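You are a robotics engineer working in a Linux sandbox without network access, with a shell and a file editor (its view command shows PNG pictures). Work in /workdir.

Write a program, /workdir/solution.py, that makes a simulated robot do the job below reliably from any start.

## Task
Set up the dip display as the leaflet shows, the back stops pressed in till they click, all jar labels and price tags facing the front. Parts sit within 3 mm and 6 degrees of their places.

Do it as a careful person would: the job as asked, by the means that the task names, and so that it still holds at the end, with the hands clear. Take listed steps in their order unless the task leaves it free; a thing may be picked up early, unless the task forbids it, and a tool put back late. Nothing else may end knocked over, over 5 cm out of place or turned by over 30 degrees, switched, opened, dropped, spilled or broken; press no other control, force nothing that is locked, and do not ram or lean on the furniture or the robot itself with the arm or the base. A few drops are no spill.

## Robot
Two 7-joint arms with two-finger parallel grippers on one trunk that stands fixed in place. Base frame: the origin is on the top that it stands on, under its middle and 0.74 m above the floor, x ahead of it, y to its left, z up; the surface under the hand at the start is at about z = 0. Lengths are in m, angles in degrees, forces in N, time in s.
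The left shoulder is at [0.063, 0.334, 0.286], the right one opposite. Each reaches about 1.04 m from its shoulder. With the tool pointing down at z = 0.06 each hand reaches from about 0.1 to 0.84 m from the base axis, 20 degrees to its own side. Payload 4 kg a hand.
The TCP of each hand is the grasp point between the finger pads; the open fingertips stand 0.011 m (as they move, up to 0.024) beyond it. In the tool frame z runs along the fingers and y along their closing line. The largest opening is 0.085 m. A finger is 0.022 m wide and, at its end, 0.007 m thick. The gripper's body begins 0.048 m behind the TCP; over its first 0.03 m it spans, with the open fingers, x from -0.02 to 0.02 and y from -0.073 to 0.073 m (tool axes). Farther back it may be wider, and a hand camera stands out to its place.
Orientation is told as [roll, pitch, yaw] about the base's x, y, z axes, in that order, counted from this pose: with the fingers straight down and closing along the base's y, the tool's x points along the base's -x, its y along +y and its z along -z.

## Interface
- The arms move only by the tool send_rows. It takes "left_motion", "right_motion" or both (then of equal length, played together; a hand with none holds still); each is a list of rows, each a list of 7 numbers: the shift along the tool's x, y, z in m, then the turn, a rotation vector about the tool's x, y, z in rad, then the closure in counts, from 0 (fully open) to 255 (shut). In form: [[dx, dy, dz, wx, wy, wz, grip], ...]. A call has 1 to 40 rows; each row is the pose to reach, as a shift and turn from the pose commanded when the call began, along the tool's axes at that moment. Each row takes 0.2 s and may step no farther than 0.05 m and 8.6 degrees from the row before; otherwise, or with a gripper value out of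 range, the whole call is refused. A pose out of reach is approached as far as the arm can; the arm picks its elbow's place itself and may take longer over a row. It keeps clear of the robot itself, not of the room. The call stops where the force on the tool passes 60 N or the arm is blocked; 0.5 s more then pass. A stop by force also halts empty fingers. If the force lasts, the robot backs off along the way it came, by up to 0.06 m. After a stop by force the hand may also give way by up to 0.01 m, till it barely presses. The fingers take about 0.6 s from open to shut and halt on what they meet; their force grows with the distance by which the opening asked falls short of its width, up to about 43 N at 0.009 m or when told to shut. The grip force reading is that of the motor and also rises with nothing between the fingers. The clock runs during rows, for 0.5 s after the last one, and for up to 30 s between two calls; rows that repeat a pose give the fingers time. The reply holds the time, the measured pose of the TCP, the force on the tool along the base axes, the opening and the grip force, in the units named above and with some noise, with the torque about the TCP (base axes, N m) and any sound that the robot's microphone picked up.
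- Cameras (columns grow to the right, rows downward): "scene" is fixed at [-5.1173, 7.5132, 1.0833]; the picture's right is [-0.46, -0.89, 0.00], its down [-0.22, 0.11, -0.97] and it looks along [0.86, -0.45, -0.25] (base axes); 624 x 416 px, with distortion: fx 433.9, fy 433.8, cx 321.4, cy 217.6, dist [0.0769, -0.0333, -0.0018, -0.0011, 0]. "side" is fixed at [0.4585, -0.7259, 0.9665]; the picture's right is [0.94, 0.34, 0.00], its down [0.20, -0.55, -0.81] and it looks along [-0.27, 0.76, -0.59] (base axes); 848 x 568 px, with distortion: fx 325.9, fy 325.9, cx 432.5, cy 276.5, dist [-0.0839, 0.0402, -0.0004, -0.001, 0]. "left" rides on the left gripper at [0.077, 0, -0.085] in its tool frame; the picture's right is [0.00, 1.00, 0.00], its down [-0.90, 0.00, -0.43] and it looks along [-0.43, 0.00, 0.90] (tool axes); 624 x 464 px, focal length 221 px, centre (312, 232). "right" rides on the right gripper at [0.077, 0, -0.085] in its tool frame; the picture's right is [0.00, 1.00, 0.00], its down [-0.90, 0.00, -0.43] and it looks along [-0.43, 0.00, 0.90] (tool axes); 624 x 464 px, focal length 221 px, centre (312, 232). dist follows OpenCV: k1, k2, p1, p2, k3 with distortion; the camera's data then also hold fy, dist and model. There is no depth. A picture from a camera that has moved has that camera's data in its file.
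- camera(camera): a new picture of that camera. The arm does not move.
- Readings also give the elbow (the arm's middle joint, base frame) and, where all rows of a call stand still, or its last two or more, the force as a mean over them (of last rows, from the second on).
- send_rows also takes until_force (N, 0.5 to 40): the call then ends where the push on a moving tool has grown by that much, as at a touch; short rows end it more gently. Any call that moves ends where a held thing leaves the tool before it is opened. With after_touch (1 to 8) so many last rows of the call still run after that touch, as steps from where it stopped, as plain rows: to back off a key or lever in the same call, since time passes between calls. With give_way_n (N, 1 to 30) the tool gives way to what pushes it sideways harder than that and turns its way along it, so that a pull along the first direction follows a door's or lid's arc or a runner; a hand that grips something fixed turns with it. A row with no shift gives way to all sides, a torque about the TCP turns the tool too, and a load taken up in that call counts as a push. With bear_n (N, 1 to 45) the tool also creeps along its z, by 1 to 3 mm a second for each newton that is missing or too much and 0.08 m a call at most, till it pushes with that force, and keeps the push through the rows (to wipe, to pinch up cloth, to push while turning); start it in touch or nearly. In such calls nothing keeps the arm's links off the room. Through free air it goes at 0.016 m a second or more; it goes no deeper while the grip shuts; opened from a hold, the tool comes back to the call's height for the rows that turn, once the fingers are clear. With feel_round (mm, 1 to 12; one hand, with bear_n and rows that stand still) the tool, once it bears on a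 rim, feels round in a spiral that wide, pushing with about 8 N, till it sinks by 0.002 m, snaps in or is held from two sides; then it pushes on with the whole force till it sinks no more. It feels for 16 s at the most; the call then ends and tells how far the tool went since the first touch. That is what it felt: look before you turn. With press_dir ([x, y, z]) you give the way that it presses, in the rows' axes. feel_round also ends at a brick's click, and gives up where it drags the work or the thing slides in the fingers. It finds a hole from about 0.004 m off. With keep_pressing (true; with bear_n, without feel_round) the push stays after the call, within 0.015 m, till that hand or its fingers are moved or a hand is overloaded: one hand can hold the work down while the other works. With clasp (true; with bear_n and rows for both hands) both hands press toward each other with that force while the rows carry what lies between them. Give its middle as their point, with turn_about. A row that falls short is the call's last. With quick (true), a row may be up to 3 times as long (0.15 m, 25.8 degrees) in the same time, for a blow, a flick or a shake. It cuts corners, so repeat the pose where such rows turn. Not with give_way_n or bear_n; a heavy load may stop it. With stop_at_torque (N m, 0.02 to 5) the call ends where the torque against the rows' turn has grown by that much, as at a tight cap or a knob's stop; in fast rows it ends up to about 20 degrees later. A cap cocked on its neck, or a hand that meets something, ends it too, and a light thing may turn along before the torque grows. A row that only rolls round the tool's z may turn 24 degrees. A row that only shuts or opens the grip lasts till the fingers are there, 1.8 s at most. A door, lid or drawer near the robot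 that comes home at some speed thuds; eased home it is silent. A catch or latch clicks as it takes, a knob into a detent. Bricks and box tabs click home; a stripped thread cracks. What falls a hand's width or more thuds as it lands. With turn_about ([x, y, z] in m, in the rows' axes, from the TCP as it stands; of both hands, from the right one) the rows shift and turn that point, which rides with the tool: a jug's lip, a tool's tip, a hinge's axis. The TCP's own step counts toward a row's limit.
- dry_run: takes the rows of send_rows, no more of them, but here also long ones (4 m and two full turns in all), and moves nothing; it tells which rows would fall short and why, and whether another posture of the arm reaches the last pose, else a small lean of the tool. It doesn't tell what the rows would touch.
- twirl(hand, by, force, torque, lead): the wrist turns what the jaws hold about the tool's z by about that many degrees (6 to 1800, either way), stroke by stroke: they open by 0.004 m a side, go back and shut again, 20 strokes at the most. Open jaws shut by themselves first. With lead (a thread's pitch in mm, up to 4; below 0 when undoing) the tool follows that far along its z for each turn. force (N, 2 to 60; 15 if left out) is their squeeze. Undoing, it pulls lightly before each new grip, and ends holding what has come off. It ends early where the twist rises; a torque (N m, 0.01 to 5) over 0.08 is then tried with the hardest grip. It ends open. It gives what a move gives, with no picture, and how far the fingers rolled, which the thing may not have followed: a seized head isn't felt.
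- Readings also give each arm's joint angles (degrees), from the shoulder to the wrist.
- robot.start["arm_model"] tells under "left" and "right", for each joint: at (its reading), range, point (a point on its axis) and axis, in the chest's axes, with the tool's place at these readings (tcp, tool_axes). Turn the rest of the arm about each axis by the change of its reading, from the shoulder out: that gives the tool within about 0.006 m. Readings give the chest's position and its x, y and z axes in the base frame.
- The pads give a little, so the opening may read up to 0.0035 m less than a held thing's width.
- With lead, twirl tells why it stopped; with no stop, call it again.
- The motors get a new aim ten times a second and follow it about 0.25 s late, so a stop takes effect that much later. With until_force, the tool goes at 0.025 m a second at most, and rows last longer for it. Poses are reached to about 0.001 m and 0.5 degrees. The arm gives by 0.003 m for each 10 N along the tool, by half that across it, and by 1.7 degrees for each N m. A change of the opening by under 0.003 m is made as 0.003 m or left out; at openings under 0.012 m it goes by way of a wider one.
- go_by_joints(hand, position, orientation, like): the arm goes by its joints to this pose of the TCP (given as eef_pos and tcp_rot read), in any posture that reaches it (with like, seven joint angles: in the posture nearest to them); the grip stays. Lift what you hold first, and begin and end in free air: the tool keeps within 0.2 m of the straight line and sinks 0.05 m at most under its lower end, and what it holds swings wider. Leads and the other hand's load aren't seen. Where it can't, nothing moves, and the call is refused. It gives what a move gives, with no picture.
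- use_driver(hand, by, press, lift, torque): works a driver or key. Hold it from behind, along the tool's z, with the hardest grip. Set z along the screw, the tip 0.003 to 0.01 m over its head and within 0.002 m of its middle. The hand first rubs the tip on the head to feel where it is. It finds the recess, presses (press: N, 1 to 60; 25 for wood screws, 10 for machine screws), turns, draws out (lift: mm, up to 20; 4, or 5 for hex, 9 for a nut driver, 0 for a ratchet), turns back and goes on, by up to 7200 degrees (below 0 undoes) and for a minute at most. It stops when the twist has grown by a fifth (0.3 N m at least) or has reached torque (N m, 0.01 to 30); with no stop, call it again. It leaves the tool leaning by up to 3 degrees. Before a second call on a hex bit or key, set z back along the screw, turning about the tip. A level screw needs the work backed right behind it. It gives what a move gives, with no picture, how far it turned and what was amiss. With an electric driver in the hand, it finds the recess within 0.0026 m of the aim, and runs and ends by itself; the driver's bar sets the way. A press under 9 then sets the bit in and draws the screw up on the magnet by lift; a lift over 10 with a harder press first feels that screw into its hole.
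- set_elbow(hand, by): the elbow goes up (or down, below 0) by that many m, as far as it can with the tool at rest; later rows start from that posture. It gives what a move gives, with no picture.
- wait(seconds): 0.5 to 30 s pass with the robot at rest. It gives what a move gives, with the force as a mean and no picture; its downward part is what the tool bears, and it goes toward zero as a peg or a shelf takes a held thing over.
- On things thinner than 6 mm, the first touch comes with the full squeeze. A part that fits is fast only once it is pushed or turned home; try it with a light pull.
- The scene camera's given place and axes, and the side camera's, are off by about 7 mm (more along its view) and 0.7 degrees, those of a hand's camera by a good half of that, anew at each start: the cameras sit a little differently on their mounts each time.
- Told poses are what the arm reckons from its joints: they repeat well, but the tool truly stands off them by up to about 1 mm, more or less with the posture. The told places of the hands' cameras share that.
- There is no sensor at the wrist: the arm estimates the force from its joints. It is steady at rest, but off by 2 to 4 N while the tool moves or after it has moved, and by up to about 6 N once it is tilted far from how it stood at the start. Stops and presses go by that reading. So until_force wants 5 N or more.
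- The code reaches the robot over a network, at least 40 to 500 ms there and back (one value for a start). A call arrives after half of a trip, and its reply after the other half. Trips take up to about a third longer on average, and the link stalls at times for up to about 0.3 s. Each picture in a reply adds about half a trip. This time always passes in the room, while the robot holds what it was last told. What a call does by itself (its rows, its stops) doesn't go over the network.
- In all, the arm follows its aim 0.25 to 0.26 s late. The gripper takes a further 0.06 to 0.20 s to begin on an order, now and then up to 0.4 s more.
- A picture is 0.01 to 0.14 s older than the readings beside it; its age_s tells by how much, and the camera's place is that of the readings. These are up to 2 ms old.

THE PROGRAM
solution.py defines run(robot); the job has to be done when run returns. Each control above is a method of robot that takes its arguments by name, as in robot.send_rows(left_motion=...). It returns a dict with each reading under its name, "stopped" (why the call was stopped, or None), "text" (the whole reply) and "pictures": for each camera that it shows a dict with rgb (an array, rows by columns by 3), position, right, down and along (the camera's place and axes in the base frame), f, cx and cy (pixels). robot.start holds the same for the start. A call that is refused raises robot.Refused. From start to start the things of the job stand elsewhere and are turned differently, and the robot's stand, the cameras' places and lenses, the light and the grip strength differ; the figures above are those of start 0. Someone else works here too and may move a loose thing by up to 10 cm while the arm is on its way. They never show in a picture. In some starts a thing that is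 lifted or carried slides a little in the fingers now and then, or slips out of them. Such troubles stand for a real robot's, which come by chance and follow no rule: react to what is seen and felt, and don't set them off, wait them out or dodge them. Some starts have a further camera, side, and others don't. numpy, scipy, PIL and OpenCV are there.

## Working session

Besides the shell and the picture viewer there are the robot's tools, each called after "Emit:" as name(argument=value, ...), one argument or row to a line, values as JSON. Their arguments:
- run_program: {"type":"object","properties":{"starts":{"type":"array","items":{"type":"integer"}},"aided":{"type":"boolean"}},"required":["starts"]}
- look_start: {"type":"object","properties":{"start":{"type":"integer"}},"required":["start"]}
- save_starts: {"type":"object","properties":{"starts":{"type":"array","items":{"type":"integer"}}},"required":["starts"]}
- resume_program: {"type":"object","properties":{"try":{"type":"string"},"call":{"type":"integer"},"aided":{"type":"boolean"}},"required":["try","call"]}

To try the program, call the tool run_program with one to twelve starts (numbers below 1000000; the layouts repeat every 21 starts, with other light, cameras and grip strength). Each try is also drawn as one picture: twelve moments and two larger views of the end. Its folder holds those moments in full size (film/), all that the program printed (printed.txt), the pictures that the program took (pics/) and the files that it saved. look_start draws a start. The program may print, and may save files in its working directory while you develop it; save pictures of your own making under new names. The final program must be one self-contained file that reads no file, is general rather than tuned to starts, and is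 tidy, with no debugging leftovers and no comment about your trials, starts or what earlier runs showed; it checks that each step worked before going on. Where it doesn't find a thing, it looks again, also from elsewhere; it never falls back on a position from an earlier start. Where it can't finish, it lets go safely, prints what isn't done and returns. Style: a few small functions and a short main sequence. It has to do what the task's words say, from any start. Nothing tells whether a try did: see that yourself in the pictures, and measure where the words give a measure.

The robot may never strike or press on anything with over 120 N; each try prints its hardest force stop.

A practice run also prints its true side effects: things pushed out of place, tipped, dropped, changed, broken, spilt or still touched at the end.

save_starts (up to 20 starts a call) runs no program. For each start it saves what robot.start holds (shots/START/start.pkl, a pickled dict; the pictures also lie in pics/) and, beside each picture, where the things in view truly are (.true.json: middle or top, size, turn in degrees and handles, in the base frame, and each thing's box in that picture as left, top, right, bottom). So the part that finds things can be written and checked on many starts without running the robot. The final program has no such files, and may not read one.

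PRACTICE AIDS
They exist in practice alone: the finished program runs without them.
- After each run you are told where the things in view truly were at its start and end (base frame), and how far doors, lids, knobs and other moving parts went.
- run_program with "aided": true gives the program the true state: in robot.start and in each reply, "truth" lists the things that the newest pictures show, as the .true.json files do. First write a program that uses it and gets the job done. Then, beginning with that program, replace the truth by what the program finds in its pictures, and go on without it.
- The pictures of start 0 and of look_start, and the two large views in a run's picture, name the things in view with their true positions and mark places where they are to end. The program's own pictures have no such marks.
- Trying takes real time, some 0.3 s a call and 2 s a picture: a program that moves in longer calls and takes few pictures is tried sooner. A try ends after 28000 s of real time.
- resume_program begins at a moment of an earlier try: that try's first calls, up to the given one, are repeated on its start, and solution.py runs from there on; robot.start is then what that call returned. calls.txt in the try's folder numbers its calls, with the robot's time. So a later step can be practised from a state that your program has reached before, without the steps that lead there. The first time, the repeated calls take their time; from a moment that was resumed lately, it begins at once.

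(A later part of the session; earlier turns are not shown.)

```bash
cd /workdir && ls && wc -l src/*.py && cat src/a_geom.py
```

```text
__pycache__
built.py
corner.pkl
dev.py
ed.py
edge.py
fitbase.py
kin.py
labels.npy
labels.pkl
lib0.py
m1.png
m2.png
meas1.py
meas2.py
mk.py
mkres.py
mount0R.pkl
o1.txt
o2.txt
pics
runs
shots
solution.py
src
src_bak1
start0
t1.py
t10.py
t11.py
t12.py
t13.py
t14.py
t15.py
t16.py
t17.py
t18.py
t19.py
t2.py
t20.py
t21.py
t22.py
t23.py
t24.py
t25.py
t26.py
t27.py
t28.py
t29.py
t3.py
t30.py
t31.py
t32.py
t33.py
t34.py
t35.py
t36.py
t37.py
t38.py
t39.py
t4.py
t40.py
t41.py
t42.py
t43.py
t44.py
t5.py
t6.py
t7.py
t8.py
t9.py
tail_guard.py
tail_log.py
tail_res.py
tail_survey.py
tools.py
worlds.pkl
  313 src/a_geom.py
  240 src/b_arm.py
  302 src/c_see.py
  202 src/d_plan.py
  154 src/e_room.py
  274 src/f_work.py
 1485 total
import collections
import functools
import itertools

import cv2
import numpy as np
from scipy.ndimage import maximum_filter
from scipy.optimize import least_squares
from scipy.spatial import ConvexHull
from scipy.spatial.transform import Rotation

MM = 0.001
X, Y, Z = np.eye(3)
inv = np.linalg.inv


class Trouble(Exception):
    """A step did not work."""


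class Lost(Trouble):
    """A part is not where it was believed to be."""

    def __init__(self, part, how):
        super().__init__(f'the {part} {how}')
        self.part = part


# ---------------------------------------------------------------- poses

def pose(place=(0, 0, 0), turn=(0, 0, 0)):
    """4 x 4 pose from a place and a rotation matrix, or a rotation vector in degrees."""
    out = np.eye(4)
    out[:3, :3] = turn if np.ndim(turn) == 2 else cv2.Rodrigues(np.radians(np.array(turn, float)))[0]
    out[:3, 3] = place
    return out


def apply(a, points):
    return np.asarray(points) @ a[:3, :3].T + a[:3, 3]


def shifted(a, by):
    return pose(a[:3, 3] + by, a[:3, :3])


def twist(a):
    """Shift and rotation vector (rad) of a pose."""
    return np.r_[a[:3, 3], cv2.Rodrigues(a[:3, :3].copy())[0].ravel()]


def untwist(six):
    return pose(six[:3], np.degrees(six[3:]))


def at_mm(x, y, z, yaw=0):
    return pose(np.array([x, y, z]) * MM, Z * yaw)


def apart(a, b):
    """Distance and angle (degrees) between two poses."""
    six = twist(inv(a) @ b)
    return np.linalg.norm(six[:3]), np.degrees(np.linalg.norm(six[3:]))


def unit(v):
    return v / np.linalg.norm(v, axis=-1, keepdims=True)


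def heading(degrees):
    return np.array([np.cos(np.radians(degrees)), np.sin(np.radians(degrees)), 0])


def angle(a, b):
    return np.degrees(np.arccos(max(-1, min(1, a @ b / np.sqrt((a @ a) * (b @ b))))))


def frame(place, z, y):
    """The pose with this z axis and its y axis as near to `y` as can be."""
    z = unit(z)
    x = unit(np.cross(y, z))
    return pose(place, np.stack([x, np.cross(z, x), z], 1))


def yaw_of(a):
    return np.degrees(np.arctan2(a[1, 0], a[0, 0]))


# ---------------------------------------------------------------- shapes (mm; x to the back, z up)

TINTS = dict(table=(186, 178, 166), grey=(150, 157, 164), hole=(25, 25, 25), wood=(182, 138, 84),
             white=(222, 218, 212), black=(48, 46, 46), blue=(140, 166, 182), rail=(190, 50, 42), groove=(70, 10, 8),
             red=(205, 58, 48), yellow=(222, 176, 70), green=(72, 150, 84), label=(215, 200, 175))
FILLINGS = dict(red=(110, 30, 22), yellow=(165, 115, 55), green=(60, 72, 28))


LANES = dict(red=68, yellow=0, green=-68)
# The leaflet's steps: each part's kind, colour and pose on the base.
STEPS = [[('divider', None, at_mm(0, y, 8)) for y in (-102, -34, 34, 102)],
         [('stop', None, at_mm(47, y, 8)) for y in LANES.values()],
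         [('fence', None, at_mm(-87, 0, 6))],
         [('jar', colour, at_mm(1.5, y, 20)) for colour, y in LANES.items()],
         [('jar', colour, at_mm(-55.5, y, 20)) for colour, y in LANES.items()],
         [('tag', colour, at_mm(-114, y, 5)) for colour, y in LANES.items()],
         [('flag', None, at_mm(80, 0, 5))]]
SEATS = dict(base=sum(STEPS, []),
             rack=[('divider', None, at_mm(0, y, 8)) for y in (-72, -36, 0, 36)] + [('fence', None, at_mm(0, 72, 6, 90))],
             board=[('stop', None, at_mm(30, y, 6)) for y in (85, 10, -65)] + [('flag', None, at_mm(30, -115, 5, 90))]
             + [('tag', colour, at_mm(-35, y, 5)) for colour, y in zip(LANES, (85, 10, -65))])


class Solid:
    """A convex piece: its planes and points along its edges. One without a tint only blocks the view."""

    def __init__(self, corners, tint=None, spacing=4):
        corners = np.array(corners, float) * MM
        self.crisp = isinstance(tint, str) and tint != 'table'
        hull = ConvexHull(corners)
        _, first, face = np.unique(hull.equations.round(6) + 0.0, axis=0, return_index=True, return_inverse=True)
        self.planes = hull.equations[first]
        self.tint = np.array(TINTS.get(tint, tint) if tint else [np.nan] * 3, float)
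        self.corners = corners[hull.vertices]
        points, along, faces = [], [], []
        for i, k in itertools.product(range(len(face)), range(3)):
            if face[i] < face[hull.neighbors[i, k]]:
                a, b = corners[np.delete(hull.simplices[i], k)]
                n = max(2, round(np.linalg.norm(b - a) / MM / spacing))
                points += [a + (b - a) * (j + 0.5) / n for j in range(n)]
                along += [unit(b - a)] * n
                faces += [(face[i], face[hull.neighbors[i, k]])] * n
        self.points, self.along, self.faces = np.array(points), np.array(along), np.array(faces)


def span(size):
    return (-size, size) if np.isscalar(size) else size


def box(x, y, z, tint=None, spacing=4):
    """A box over three ranges; a single number stands for plus and minus that."""
    return Solid(list(itertools.product(span(x), span(y), span(z))), tint, spacing)


def slab(outline, half, tint):
    """An outline in x and z, as thick as 2 * half along y."""
    return Solid([(x, y, z) for x, z in outline for y in (-half, half)], tint)


def turned(profile, tint=None, sides=24, spacing=4):
    """A round solid from (radius, z) pairs."""
    return Solid([heading(360 * k / sides) * r + Z * z for r, z in profile for k in range(sides)], tint, spacing)


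def slot(x, y, top, dx, dy, tint='hole'):
    return box((x - dx, x + dx), (y - dy, y + dy), (top - 0.5, top + 0.02), tint, 3)


@functools.cache
def shape(kind, colour=None):
    if kind == 'divider':
        outline = [(s * x, z) for s in (-1, 1) for x, z in ((80, 12), (80, 38), (76, 48), (66, 52))]
        return [slab(outline, 2, 'white')] + [box((x - 10, x + 10), 2, (0, 12), 'white') for x in (-55, 55)]
    if kind == 'stop':
        return [box((-16, -13), 21.8, (12, 62), 'black', 3), box((-13, 15.5), 14, (12, 17), 'black', 3),
                slab([(-13, 17), (14, 17), (2, 54), (-13, 54)], 6, 'black'), box(8, 5, (0, 12), 'black', 3)]
    if kind == 'fence':
        return [box(2, 104, (0, 34), 'blue')]
    if kind == 'tag':
        return [box(4.5, 28, (0, 42), colour, 3)]
    if kind == 'flag':
        return [box(2, 40, (105, 155), 'yellow'), box(2.3, 6, (0, 105), 'white')]
    if kind == 'jar':
        return [turned([(23, 60), (23, 74)], colour),
                turned([(25, 0), (27, 3), (27, 50), (21, 60)], FILLINGS[colour])]
    if kind == 'base':
        return ([box(96, 120, (0, 20), 'grey', 6), box((-125, -96), 120, (0, 15), 'rail', 6),
                 slot(-87, 0, 20, 2.2, 104.2), slot(80, 0, 20, 2.6, 6.1)]
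                + [slot(x, y, 20, 10.2, 2.2) for x in (-55, 55) for y in (-102, -34, 34, 102)]
                + [slot(47, y, 20, 8.2, 5.2) for y in (-68, 0, 68)]
                + [slot(-114, y, 15, 4.9, 28.4, 'groove') for y in (-68, 0, 68)]
                + [box(12, y, (0, 5)) for y in ((120, 142), (-142, -120))])
    if kind == 'rack':
        return [box(115, 90, (0, 20), 'wood', 6)]
    if kind == 'board':
        return [box(55, 130, (0, 18), 'wood', 6)]
    if kind == 'table':
        return [box((-150, 700), 1200, (-30, 0), 'table', 500)]
    if kind == 'backdrop':
        leaflet = [(200, 0), (460, 0), (460, 290), (335, 290)]
        return [box((245, 460), 900, (0, 135), 'table', 500), box((450, 500), 900, (0, 900), 'table', 500),
                Solid([(x, y, z) for x, z in leaflet for y in (-260, 260)], 'table', 500)]
    if kind == 'unknown':
        return [box(900, 1200, (0, 165), None, 900)]
    if kind == 'jar height':
        return [box(900, 1200, (0, 74), None, 900)]
    if kind == 'trunk':
        mast = [(x + a, b, z) for x, z in ((0, 0), (-170, 800)) for a in (-40, 30) for b in (-25, 25)]
        return [turned([(58, 0), (58, 50)], None, 12, 20), Solid(mast, None, 20)]
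    if kind == 'column':
        return [turned([(radius, low), (radius, 55)], None, 36, 60) for radius, low in ((58, -286), (62, -60))]
    if kind == 'link':
        return [turned([(50, -40), (50, 420)], None, 8, 30)]
    raise KeyError(kind)


def knuckle(gap):
    """Place (y, z in mm) of the joint behind a finger pad at this opening."""
    y = gap / MM / 2 + 7.5
    return y, np.sqrt(57.5 ** 2 - (y - 13.2) ** 2) - 77.3


def tip(gap):
    """How far the fingertips stand beyond the TCP."""
    return (knuckle(gap)[1] + 44.5) * MM


@functools.cache
def gripper(gap_mm):
    """The gripper's solids in the tool frame, the two pads first."""
    y, z = knuckle(gap_mm * MM)
    swing = np.arctan2(37, 44) - np.arctan2(y - 13.2, z + 77.3) - np.arctan2(6.1, 31.5)
    crank = 30.6 + 32.1 * np.cos(swing), 32.1 * np.sin(swing) - 83.3

    def link(side, *joints):
        return Solid([(s * half, side * (a + r * np.cos(t)), b + r * np.sin(t)) for (a, b), r, half in joints
                      for s in (-1, 1) for t in np.arange(8) * np.pi / 4])

    def block(side, half, ys, zs):
        return box(half, sorted(side * (y + v) for v in ys), [z + v for v in zs])

    solids = [block(s, 11, (-7.5, -1), (7, 44.5)) for s in (-1, 1)]
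    for s in (-1, 1):
        solids += [block(s, 7.5, (-1, 5.5), (0, 38.5)),
                   link(s, ((y, z), 6, 13.5), ((y + 18, z - 6.5), 6, 13.5)),
                   link(s, ((y + 18, z - 6.5), 6, 13.5), (crank, 7, 13.5)),
                   link(s, ((y, z), 6, 14.5), ((13.2, -77.3), 7, 19.5)),
                   link(s, (crank, 7, 13.5), ((30.6, -83.3), 9, 13.5))]
    palm = [(a * x, b * v, w) for x, v, w in ((12, 20, -48), (30, 42, -80), (38, 42, -105), (38, 42, -142))
            for a in (-1, 1) for b in (-1, 1)]
    return solids + [Solid(palm, spacing=8), box((-54, -30), 20, (-128, -84), spacing=8),
                     box((30, 80), 42, (-185, -135), spacing=10), turned([(46, -310), (42, -142)], None, 8, 15),
                     Solid([(x, v, w) for x, w in ((40, -130), (40, -110), (62, -90), (88, -79), (99, -102), (80, -122))
                            for v in (-22, 22)], spacing=8)]


class Body:
    """A thing in the room: its solids, where it is believed to be, and the holder that it stands in."""

    def __init__(self, kind, where, colour=None, solids=None):
        self.kind, self.pose, self.colour = kind, where, colour
        self.solids = solids or shape(kind, colour)
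        self.holder, self.seated = None, False
        self.label = np.zeros((5, 360))

    def __str__(self):
        return f'{self.colour} {self.kind}' if self.colour else self.kind

    def at(self, where):
        return Body(self.kind, where, self.colour, self.solids)


class Scene:
    """The solids of some bodies in the base frame, for clearances and lines of sight."""

    def __init__(self, bodies):
        self.solids = [s for b in bodies for s in b.solids]
        poses = [b.pose for b in bodies for _ in b.solids]
        self.planes = [s.planes @ inv(p) for s, p in zip(self.solids, poses)]
        corners = [apply(p, s.corners) for s, p in zip(self.solids, poses)]
        self.low, self.high = np.array([c.min(0) for c in corners]), np.array([c.max(0) for c in corners])
        self.owners = [b for b in bodies for _ in b.solids]
        self.skin = np.vstack(corners + [apply(p, s.points) for s, p in zip(self.solids, poses)])

    def distance(self, points, most):
        """The least distance of the points from any solid, capped at `most`."""
        near = ((self.low < points.max(0) + most) & (self.high > points.min(0) - most)).all(1)
        for i in np.flatnonzero(near):
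            close = points[((points > self.low[i] - most) & (points < self.high[i] + most)).all(1)]
            if len(close):
                most = min(most, (close @ self.planes[i][:, :3].T + self.planes[i][:, 3]).max(1).min())
            if most < 0:
                break
        return most

    def clearance(self, moving, where, most=0.02):
        """The gap between these solids and those of another scene at a pose, capped at `most`."""
        skin = apply(where, moving.skin)
        most = self.distance(skin, most)
        near = self.skin[((self.skin > skin.min(0) - most) & (self.skin < skin.max(0) + most)).all(1)]
        return moving.distance(apply(inv(where), near), most) if len(near) and most > 0 else most

    def cast(self, eye, rays, skip=None):
        """For unit rays: distance to the first solid met, its index and its shaded tint."""
        depth, hit, tints = np.full(len(rays), np.inf), np.full(len(rays), -1), np.full((len(rays), 3), np.nan)
        middle, radius = (self.low + self.high) / 2 - eye, np.linalg.norm(self.high - self.low, axis=1) / 2
        within = (rays @ middle.T) ** 2 >= (middle ** 2).sum(1) - radius ** 2
        if skip is not None:
            within[np.arange(len(rays)), skip] = False
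        for i in np.flatnonzero(within.any(0)):
            rows, planes = np.flatnonzero(within[:, i]), self.planes[i]
            slope = rays[rows] @ planes[:, :3].T + 1e-12
            t = -(planes[:, :3] @ eye + planes[:, 3]) / slope
            entry = np.where(slope < 0, t, -np.inf)
            first = entry.max(1)
            met = (first < np.where(slope > 0, t, np.inf).min(1)) & (first > 0.01) & (first < depth[rows])
            rows = rows[met]
            depth[rows], hit[rows] = first[met], i
            tints[rows] = shaded(self.solids[i].tint, planes[entry.argmax(1)[met], :3])
        return depth, hit, tints


def shaded(tint, normals):
    """The light comes from above: faces that look up are the brightest."""
    return tint * (0.72 + 0.28 * normals[..., 2:3])
```

```bash
cd /workdir && cat src/b_arm.py && cat src/d_plan.py
```

```text
# ---------------------------------------------------------------- arms

DOWN = np.diag([1., -1, -1])
LENS = frame([0.077, 0, -0.085], np.array([-0.4307, 0, 0.9025]), np.array([-0.9025, 0, -0.4307]))
WIDEST = 0.085
SLIDE = dict(divider=0.03, fence=0.017, stop=0.028, jar=0.013, tag=0.012, flag=0.035)  # till a part leaves the pads


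@functools.cache
def bare_hand(gap_mm):
    return Scene([Body('hand', pose(), solids=gripper(gap_mm))])


def line(start, goal, step=0.04):
    """Poses along the straight way to a goal, as far apart as rows may be."""
    far, turn = apart(start, goal)
    n = int(np.ceil(max(far / step, turn / 8) - 1e-6))
    return [start @ untwist(twist(inv(start) @ goal) * k / n) for k in range(1, n + 1)]


class Arm:
    """One arm: its readings, what it can reach, and its moves."""

    def __init__(self, robot, name):
        model = robot.start['arm_model'][name]
        points = np.vstack([model['point'], model['tcp']]) + robot.start['chest position']
        self.robot, self.name, self.sense = robot, name, np.sign(model['axis'][0][2])
        self.shoulder = np.r_[points[0, :2], points[1, 2]]
        self.upper, self.fore, self.length = (np.linalg.norm(points[i] - points[i + 2]) for i in (1, 3, 5))
        self.rest = self.unchart([70 * np.sign(self.shoulder[1]), 0.36, 0.34, 0, 0, 0])
        self.mount, self.gain = np.eye(4), np.ones(3, np.float32)
        self.closure, self.clicked = 0, False
        self.held = self.grasp = self.width = None
        self.read(robot.start)

    def read(self, reply):
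        turn = Rotation.from_euler('xyz', reply[f'{self.name}_tcp_rot'], degrees=True).as_matrix()
        self.pose = pose(reply[f'{self.name}_eef_pos'], turn @ np.diag([-1., 1, -1]))
        self.gap, self.joints = reply[f'{self.name}_finger_gap'], reply[f'{self.name}_joint angles']
        self.force, self.elbow = np.array(reply[f'{self.name}_ft_force']), np.array(reply[f'{self.name}_elbow'])
        self.clicked = self.clicked or any(sound in reply['text'] for sound in ('snap', 'click'))
        if self.held:
            self.held.pose = self.pose @ inv(self.grasp)
            if self.gap < 0.4 * self.width or 'left the tool' in reply['text']:
                part, self.held = self.held, None
                raise Lost(part, 'has slipped out of the fingers')
        return reply

    @property
    def idle(self):
        return apart(self.pose, self.rest)[0] < 0.02

    def wrist(self, tool):
        return tool[:3, 3] - self.length * tool[:3, 2]

    def bodies(self):
        """The hand and the two long links, as they stand now."""
        links = [Body('link', frame(a, b - a, np.cross(b - a, [0.1, 0.2, 1])))
                 for a, b in ((self.shoulder, self.elbow), (self.elbow, self.wrist(self.pose)))]
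        return [Body('hand', self.pose, solids=gripper(round(self.gap / MM)))] + links

    def load(self, gap):
        """The hand at its opening and another, with what it holds and as far down as that may slide; tool frame."""
        bodies = [Body('hand', pose(), solids=gripper(mm)) for mm in {round(self.gap / MM), round((self.gap if gap is None else gap) / MM)}]
        if self.held:
            bodies += [self.held.at(inv(self.pose) @ shifted(self.held.pose, -Z * by)) for by in (0, SLIDE[self.held.kind])]
        return Scene(bodies)

    def chart(self, tool):
        """A tool pose as the wrist's bearing and distance, the TCP's height, and the tool's lean and spin."""
        out = self.wrist(tool) - self.shoulder
        bearing = np.degrees(np.arctan2(out[1], out[0]))
        local = pose(turn=-Z * bearing) @ tool
        lean = np.cross(-Z, local[:3, 2])
        lean *= angle(-Z, local[:3, 2]) / max(np.linalg.norm(lean), 1e-9)
        return np.array([bearing, np.hypot(*out[:2]), tool[2, 3], *lean[:2], yaw_of(pose(turn=-lean) @ local)])

    def unchart(self, chart):
        bearing, radius, height, lean_x, lean_y, spin = chart
        tool = pose(turn=Z * bearing) @ pose(turn=[lean_x, lean_y, 0]) @ pose(turn=Z * spin) @ pose(turn=DOWN)
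        tool[:3, 3] = self.shoulder + heading(bearing) * radius + self.length * tool[:3, 2]
        tool[2, 3] = height
        return tool

    def posture(self, tool):
        """Joint angles and elbow place for a tool pose with the elbow up; None if it is out of reach."""
        out = self.wrist(tool) - self.shoulder
        far = np.linalg.norm(out)
        if not 0.25 < far < 0.72:
            return None
        bend = np.degrees(np.arccos((far ** 2 - self.upper ** 2 - self.fore ** 2) / (2 * self.upper * self.fore)))
        lift = np.degrees(np.arccos((far ** 2 + self.upper ** 2 - self.fore ** 2) / (2 * self.upper * far)))
        bearing, tilt = np.degrees(np.arctan2(out[1], out[0])), angle(out, Z) - lift
        hand = (pose(turn=-Y * (tilt + bend)) @ pose(turn=-Z * bearing) @ tool)[:3, :3]
        roll, flex, spin = np.degrees(np.arctan2(hand[1, 2], hand[0, 2])), angle(hand[:, 2], Z), \
            np.degrees(np.arctan2(-hand[2, 1], hand[2, 0]))
        elbow = self.shoulder + self.upper * (np.sin(np.radians(tilt)) * heading(bearing) + np.cos(np.radians(tilt)) * Z)
        return [self.sense * bearing, tilt, 0, bend, -self.sense * roll, flex, -self.sense * spin], elbow

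    def strain(self, tool):
        """How awkward a tool pose is: about 0 if easy, inf if out of reach."""
        posture = self.posture(tool)
        if posture is None:
            return np.inf
        _, _, _, bend, roll, flex, spin = np.abs(posture[0])
        over = np.array([(bend - 125) / 18.7, (42 - bend) / 20, (flex - 95) / 17, (30 - flex) / 30, (roll - 60) / 60,
                         (spin - 125) / 42, (abs(self.chart(tool)[5]) - 125) / 42]).clip(0)
        return np.inf if over.max() > 1 else (over ** 2).sum() + max(0, 80 - bend) / 100

    def links_clear(self, tool, scene):
        """Whether the elbow and the forearm keep off the scene."""
        posture = self.posture(tool)
        return posture is None or scene.distance(np.linspace(posture[1], self.wrist(tool), 8), 0.07) > 0.06

    def rows(self, path):
        """Rows along a path; their turns go on past half a turn."""
        rows, turn = [], np.zeros(3)
        for six in (twist(inv(self.pose) @ p) for p in path):
            turns = six[3:], six[3:] - 2 * np.pi * unit(six[3:] + 1e-12)
            turn = min(turns, key=lambda t: np.linalg.norm(t - turn))
            rows.append([*six[:3].tolist(), *turn.tolist(), self.closure])
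        return rows

    def can_follow(self, path):
        reply = self.robot.dry_run(**{f'{self.name}_motion': self.rows(path)})
        return 'fall short' not in reply['text']

    def send(self, path, **options):
        return self.read(self.robot.send_rows(**{f'{self.name}_motion': self.rows(path)}, **options))

    def move(self, goal, step=0.04):
        self.follow(line(self.pose, goal, step))

    def follow(self, path):
        for first in range(0, len(path), 20):
            piece = path[first:first + 20]
            reply = self.send(piece)
            far, turn = apart(self.pose, piece[-1])
            if reply['stopped'] or far > 0.008 or turn > 3:
                raise Trouble(f'the {self.name} hand did not get through: {reply["stopped"] or "out of reach"}')

    def settle(self, goal):
        """Move to a goal and take out what the arm falls short."""
        for _ in range(3):
            self.move(goal)
            far, turn = apart(self.pose, goal)
            if far < 0.00025 and turn < 0.2:
                break

    def nudge(self, by):
        """Shift the commanded pose, which differs from the measured one while the tool bears on something."""
        return self.send(line(self.pose, shifted(self.pose, by)) or [self.pose])

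    def probe(self, goal, force):
        """Go slowly toward a goal till the tool meets this force; how far short it ended."""
        step = max(0.005, apart(self.pose, goal)[0] / 39)
        stopped = self.send(line(self.pose, goal, step) or [goal], until_force=force)['stopped']
        short = apart(self.pose, goal)[0]
        if short > 0.002 and not stopped:
            self.nudge(self.pose[:3, 3] - goal[:3, 3])
        return short

    def rub(self, way):
        """Bear down lightly and move to and fro, so that an end that has caught on a rim drops in."""
        self.send([shifted(self.pose, way * k - Z * 0.004) for k in (0, 0, 1, 1, 0, -1, -1, 0, 0)])
        self.nudge(Z * 0.004)

    def fingers(self, gap):
        closure = self.closure if gap is None else int(np.clip(round(255 * (1 - gap / WIDEST)), 0, 255))
        if closure != self.closure:
            self.closure = closure
            self.send([self.pose] * 2)

    def raise_elbow(self):
        """Plans count on the elbow being up, and rows let it wander."""
        posture = self.posture(self.pose)
        if posture and posture[1][2] - self.elbow[2] > 0.015:
            self.read(self.robot.set_elbow(hand=self.name, by=float(posture[1][2] - self.elbow[2])))

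    def arc(self, start, goal, bulge):
        """Poses from start to goal round the shoulder, turning the way that the last joint allows."""
        a, b = self.chart(start), self.chart(goal)
        wound = self.sense * (self.joints[6] + self.joints[4] * np.cos(np.radians(self.joints[5])))
        a[5] += 360 * round((wound - a[5]) / 360)

        def poses(n):
            return [self.unchart(a + (b - a) * t + np.eye(6)[1] * bulge * 4 * t * (1 - t))
                    for t in np.linspace(0, 1, n + 1)]

        longest = max(max(apart(p, q) / np.array([0.035, 7])) for p, q in itertools.pairwise(poses(8)))
        return poses(int(8 * longest) + 1)

    def travel(self, goal, gap, things, robot):
        """Rise, set the fingers, cross at the least height that clears the things and the robot, and come down."""
        self.raise_elbow()
        load = self.load(gap)
        near = min(robot.clearance(load, p, 0.01) for p in (self.pose, goal)) - 0.002
        if apart(self.pose, goal)[0] < 0.012 and apart(self.pose, goal)[1] < 5:
            self.move(goal)
            return self.fingers(gap)
        for bulge, slant in ((0, 0), (0, 0.5), (-0.07, 0), (0.07, 0), (0.07, 0.5)):
            for height in min(self.pose[2, 3], goal[2, 3]) + np.r_[0:0.2:0.02, 0.2:0.31:0.05]:
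                start, end = (shifted(p, (Z - slant * p[:3, 2] * [1, 1, 0]) * max(0, height - p[2, 3]))
                              for p in (self.pose, goal))
                path = self.arc(start, end, bulge)
                if all(things.clearance(load, p) > 0.015 and robot.clearance(load, p, 0.01) > near
                       and self.links_clear(p, things) for p in path):
                    if self.can_follow(path[::len(path) // 30 + 1] + [end, goal]):
                        self.move(start)
                        self.fingers(gap)
                        self.follow(path[1:])
                        return self.descend(goal)
                    break
        return self.swing(goal, gap)

    def swing(self, goal, gap):
        """Change the arm's posture high above the table, then come down to the goal."""
        high = 0.36 if self.held else 0.3
        self.move(shifted(self.pose, Z * max(0, high - 0.06 - self.pose[2, 3])))
        self.fingers(gap)
        above = next((p for p in (shifted(goal, Z * max(0, h - goal[2, 3])) for h in (high, 0.25, 0.2))
                      if self.posture(p)), None)
        if above is None:
            raise Trouble(f'the {self.name} hand finds no way')
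        turn = Rotation.from_matrix(above[:3, :3] @ np.diag([-1., 1, -1])).as_euler('xyz', degrees=True)
        try:
            self.read(self.robot.go_by_joints(hand=self.name, position=above[:3, 3].tolist(), orientation=turn.tolist(),
                                              like=[float(q) for q in self.posture(above)[0]]))
        except self.robot.Refused as why:
            raise Trouble(f'the {self.name} hand finds no way: {why}')
        self.descend(goal)

    def descend(self, goal):
        """Come down to a goal; slowly with a part in hand, which may hang lower than it did."""
        if not self.held:
            self.move(goal)
        elif self.pose[2, 3] > goal[2, 3] + 0.002:
            self.probe(goal, 12)


# ---------------------------------------------------------------- grasps

# Ways to pinch each kind: closing axis, width, points between the pads, their distance from the fingertips, cost.
PINCHES = dict(
    divider=[(Y, 4, [(0, 0, 32)], 10, 0), (Y, 4, [(x, 0, 34) for x in (-30, 30)], 10, 1),
             (Y, 4, [(x, 0, 34) for x in (-55, 55)], 10, 2.5), (Z, 40, [(x, 0, 32) for x in (-28, 0, 28)], 1, 2)],
    fence=[(X, 4, [(0, 0, 26)], 9, 0), (X, 4, [(0, y, 28) for y in (0, -68, 68)], 8, 2.5),
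           (Z, 34, [(0, y, 17) for y in (-45, 0, 45)], 1, 2)],
    stop=[(Y, 12, [(1, 0, 36)], 10, 0), (Y, 12, [(4, 0, 32), (2, 0, 42), (7, 0, 34)], 8, 1),
          (Y, 44, [(-14.5, 0, 45), (-14.5, 0, 57)], 0.5, 4), (X, 3, [(-14.5, y, 52) for y in (-20, 20)], 8, 3),
          (X, 3, [(-14.5, y, 57) for y in (-22, 22)], 5, 4)],
    tag=[(X, 9, [(0, 0, 36)], 6, 0), (X, 9, [(0, y, 36) for y in (-12, 12)], 6, 0.7),
         (X, 9, [(0, y, 36) for y in (-22, 22)], 6, 1.5), (Y, 56, [(0, 0, 32), (0, 0, 34), (1.5, 0, 34)], 2, 1.5),
         *[(heading(a), 56, [(0.5, 0, 36), (1.5, 0, 38)], 2, 3) for a in (85, 95)], (Y, 56, [(0, 0, 24)], 0.5, 3),
         (Z, 42, [(0, y, 21) for y in (-14, 0, 14)], 3, 3)],
    flag=[(X, 4, [(0, 0, 130)], 10, 0), (X, 4, [(0, y, 135) for y in (-25, 25)], 10, 2),
          (Y, 12, [(0, 0, z) for z in (50, 75)], 1, 3)],
    jar=[(heading(a), w, [(0, 0, z)], depth, cost) for a in range(0, 180, 15)
         for w, z, depth, cost in ((46, 67, 6.5, 0), (54, 35, 10, 3))])
# Points on top of each kind, where the shut fingertips press it home.
TOPS = dict(divider=[(0, 0, 52)], fence=[(0, 0, 34)], stop=[(1, 0, 54)], tag=[(0, y, 42) for y in (0, -20, 20)],
            flag=[(0, 0, 155)])
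TWO_FACED = ('divider', 'fence', 'flag')
BACK = 0.045


def opening(width):
    """How wide the fingers open round a part."""
    return width + (0.005 if width > 0.055 else 0.010 if width > 0.005 else 0.012)


class Grasp:
    """A tool pose in a part's frame, with the width between the fingers."""

    def __init__(self, where, width, cost):
        self.pose, self.width, self.cost = where, width, cost

    def hand(self, opened=True):
        return bare_hand(round((opening(self.width) if opened else self.width) / MM))


@functools.cache
def grasps(kind):
    out = []
    for closing, width, points, depth, cost in PINCHES[kind]:
        for point, lean, side in itertools.product(points, range(4, 360, 5) if kind == 'tag' else range(0, 360, 10), (-1, 1)):
            along = apply(pose(turn=closing * lean), X if closing[2] else -Z)
            place = np.array(point) * MM + along * (depth * MM - tip(width * MM))
            out.append(Grasp(frame(place, along, side * closing), width * MM, cost))
    return out


@functools.cache
def presses(kind):
    leans = [Z * 0] + [heading(a) * lean for a in range(0, 360, 45) for lean in (12, 24, 34)]
    return [Grasp(pose(np.array(point) * MM, lean) @ pose(Z * tip(0), Z * yaw) @ pose(turn=DOWN), 0, 0)
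            for point, lean, yaw in itertools.product(TOPS[kind], leans, range(0, 360, 45))]


def backed(tool, by=BACK):
    return shifted(tool, -by * tool[:3, 2])


@functools.lru_cache(50000)
def effort(arm, grasp, part):
    """The cost of a grasp on a part, as far as the arm goes."""
    tool = part.pose @ grasp.pose
    lean = angle(tool[:3, 2], -Z)
    return np.inf if lean > 70 else (lean / 25) ** 2 + 2 * arm.strain(tool)


@functools.lru_cache(50000)
def tightness(arm, grasp, part, scene):
    """The cost of the narrowest gap while the hand comes to a part or leaves it; inf if it can't."""
    tool = part.pose @ grasp.pose
    high = shifted(tool, Z * 0.09 - (0.03 * tool[:3, 2] * [1, 1, 0] if part.kind == 'tag' else 0))
    hovers = backed(tool), shifted(tool, Z * 0.03), high
    if max(map(arm.strain, hovers)) == np.inf or not arm.links_clear(tool, scene):
        return np.inf
    opened = [backed(tool, by) for by in (0, 0.015, 0.03, BACK)] + [shifted(hovers[0], Z * 0.04)]
    itself = Scene([part])
    ways = ([(scene, grasp.hand(), p) for p in opened] + [(scene, grasp.hand(False), p) for p in hovers[1:]]
            + [(itself, grasp.hand(), p) for p in opened[:2]])
    least = 0.005
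    for others, hand, place in ways:
        gap = others.clearance(hand, place, least)
        least = least if others is itself and gap > MM else gap
        if least < -0.002:
            return np.inf
    return 2 * (1 - least / 0.005) ** 2 + 10 * max(0, 1 - least / 0.0015)


def best_grasp(room, scene, start, end, limit):
    """The best (cost, arm, grasp) for a part that stands as at `start` and then as at `end`, if under a limit."""
    rough = [(g.cost + arm.idle + effort(arm, g, start) + effort(arm, g, end), arm, g) for arm in room.arms
             for g in grasps(start.kind) if (arm, g) not in room.banned]
    best = limit, None, None
    for cost, arm, grasp in sorted(rough, key=lambda option: option[0]):
        for part in (end, start):
            cost += tightness(arm, grasp, part, scene) if cost < best[0] else 0
        best = (cost, arm, grasp) if cost < best[0] else best
    return best if best[1] else (np.inf, None, None)


def releases(part, seat):
    """The (cost, part as it is let go) for a seat. A tag may be tipped forward, for room, and drop home."""
    if part.kind != 'tag' or seat[2, 3] < 2 * MM:
        return [(0, part.at(seat @ pose(turn=Z * turn))) for turn in ((0, 180) if part.kind in TWO_FACED else (0,))]
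    mouth = pose(Z * 0.01)
    return [(0.4 * k, part.at(seat @ mouth @ pose(turn=-Y * tipped) @ inv(mouth) @ pose(Z * short * MM)))
            for k, (tipped, short) in enumerate(((0, 0), (0, 4), (3, 2), (0, 6.5), (6, 4), (1, 6.5), (-1, 6.5), (-2, 6.5)))]


def stands(part, room):
    """The (cost, pose) of places where a part can be left for a new grip: free seats, or the bare table."""
    seats = [room.one(holder).pose @ place for holder in SEATS for kind, _, place in SEATS[holder]
             if kind == part.kind and kind != 'jar']
    free = [(3, seat) for seat in seats if all(apart(seat, b.pose)[0] > 0.02 for b in room.things if b.kind == part.kind)]
    scene = room.scene(part, TABLE)
    spots = [np.array([x, y, 0]) for x in np.arange(0.16, 0.46, 0.04) for y in np.arange(-0.28, 0.29, 0.04)]
    room_round = [scene.distance(np.array([spot + Z * z for z in (0.005, 0.06)]), 0.11) for spot in spots]
    best = []
    for k in np.argsort([abs(spot[1]) / 10 - space for spot, space in zip(spots, room_round)]):
        if room_round[k] > 0.05 and all(np.linalg.norm(spots[k] - other) > 0.1 for other in best):
            best.append(spots[k])
    yaws = dict(tag=(0, -60, 60), jar=(0, 120, -120)).get(part.kind, ())
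    return free + [(6 if part.kind == 'tag' else 3, pose(spot, Z * yaw)) for spot in best[:3] for yaw in yaws]


Move = collections.namedtuple('Move', 'cost part arm grasp seat', defaults=[None] * 4)


def next_move(room, part, goal):
    """The best move toward a goal: there at once, or to a stand on the way."""
    @functools.cache
    def ends(k):
        return releases(part, seats[k][1])

    def hop(start, k, limit):
        move = Move(np.inf)
        for extra, end in ends(k):
            cost, arm, grasp = best_grasp(room, scene, start, end, min(limit, move.cost) - extra)
            move = Move(cost + extra, part, arm, grasp, seats[k][1]) if arm else move
        return move

    scene, here, seats = room.scene(part), part.at(part.pose), [(0, goal)] + stands(part, room)
    best = hop(here, 0, np.inf)
    for k, (extra, stand) in list(enumerate(seats))[1:] if best.cost > 9 else ():
        first = hop(here, k, best.cost - extra)
        if first.arm:
            second = hop(part.at(stand), 0, best.cost - extra - first.cost)
            best = first._replace(cost=first.cost + extra + second.cost) if second.arm else best
    return best


def ways_in(room, arm, seat):
    """The poses in which the held part can be let go over a seat, gripped as it is now; the best first."""
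    grasp, scene = Grasp(arm.grasp, arm.width, 0), room.scene(arm.held)
    costs = {end: extra + effort(arm, grasp, end) + tightness(arm, grasp, end, scene)
             + apart(arm.pose, end.pose @ arm.grasp)[1] / 90 for extra, end in releases(arm.held, seat)}
    ends = [end.pose for end in sorted(costs, key=costs.get) if costs[end] < np.inf]
    if not ends:
        raise Trouble(f'the {arm.held} has swung too far in the fingers')
    return [end for end in ends if apart(end, ends[0])[1] < 90]


def best_press(room, part):
    """The arm, and the tool pose in the part's frame, with which shut fingertips best touch its top."""
    scene, itself, here, hand = room.scene(part), Scene([part]), part.at(part.pose), bare_hand(0)
    best = np.inf, None, None
    for cost, arm, grasp in sorted(((effort(arm, g, here) + arm.idle, arm, g) for arm in room.arms
                                    for g in presses(part.kind)), key=lambda option: option[0]):
        if cost < min(best[0], 6):
            tools = [shifted(part.pose @ grasp.pose, Z * h) for h in np.arange(0, 0.008, 0.0005)]
            tool = next((t for t in tools if itself.clearance(hand, t, MM) > -0.0002), None)
            ways = [] if tool is None else [shifted(tool, Z * h) for h in (-0.003, 0.015, 0.03)]
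            gap = min((scene.clearance(hand, t, 0.005) * (arm.strain(t) < np.inf) for t in ways), default=0)
            cost += 4 * (1 - gap / 0.005) if gap > MM else np.inf
            best = (cost, arm, inv(part.pose) @ tool) if cost < best[0] else best
    if not best[1]:
        raise Trouble(f'no hand can press the {part}')
    return best[1:]


def viewpoint(arm, target, far, scene, dislike):
    """The best (cost, arm, tool pose) for seeing a point from about this far; `dislike` rates a camera pose."""
    options = []
    leans = [Z * 0] + [heading(a) * 25 for a in range(0, 360, 90)]
    for yaw, lean, slant, more in itertools.product(range(0, 360, 20), leans, (0, 20, 45), (0, 0.04, 0.08)):
        turn = pose(turn=lean) @ pose(turn=Z * yaw) @ pose(turn=DOWN)
        tool = shifted(turn, target - apply(turn, LENS[:3, 3] + (far + more) * apply(pose(turn=-Y * slant), Z)))
        if (strain := arm.strain(tool)) < np.inf:
            options.append((2 * strain + dislike(tool @ LENS) + 15 * more + apart(arm.pose, tool)[1] / 120, tool))
    hand = bare_hand(round(WIDEST / MM))
    for cost, tool in sorted(options, key=lambda option: option[0]):
        eye = apply(tool, LENS[:3, 3])
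        if (scene.clearance(hand, tool) > 0.018 and arm.links_clear(tool, scene)
                and scene.distance(np.linspace(eye, target, 12)[:6], 0.01) > 0):
            return cost, arm, tool
    return np.inf, arm, None
```

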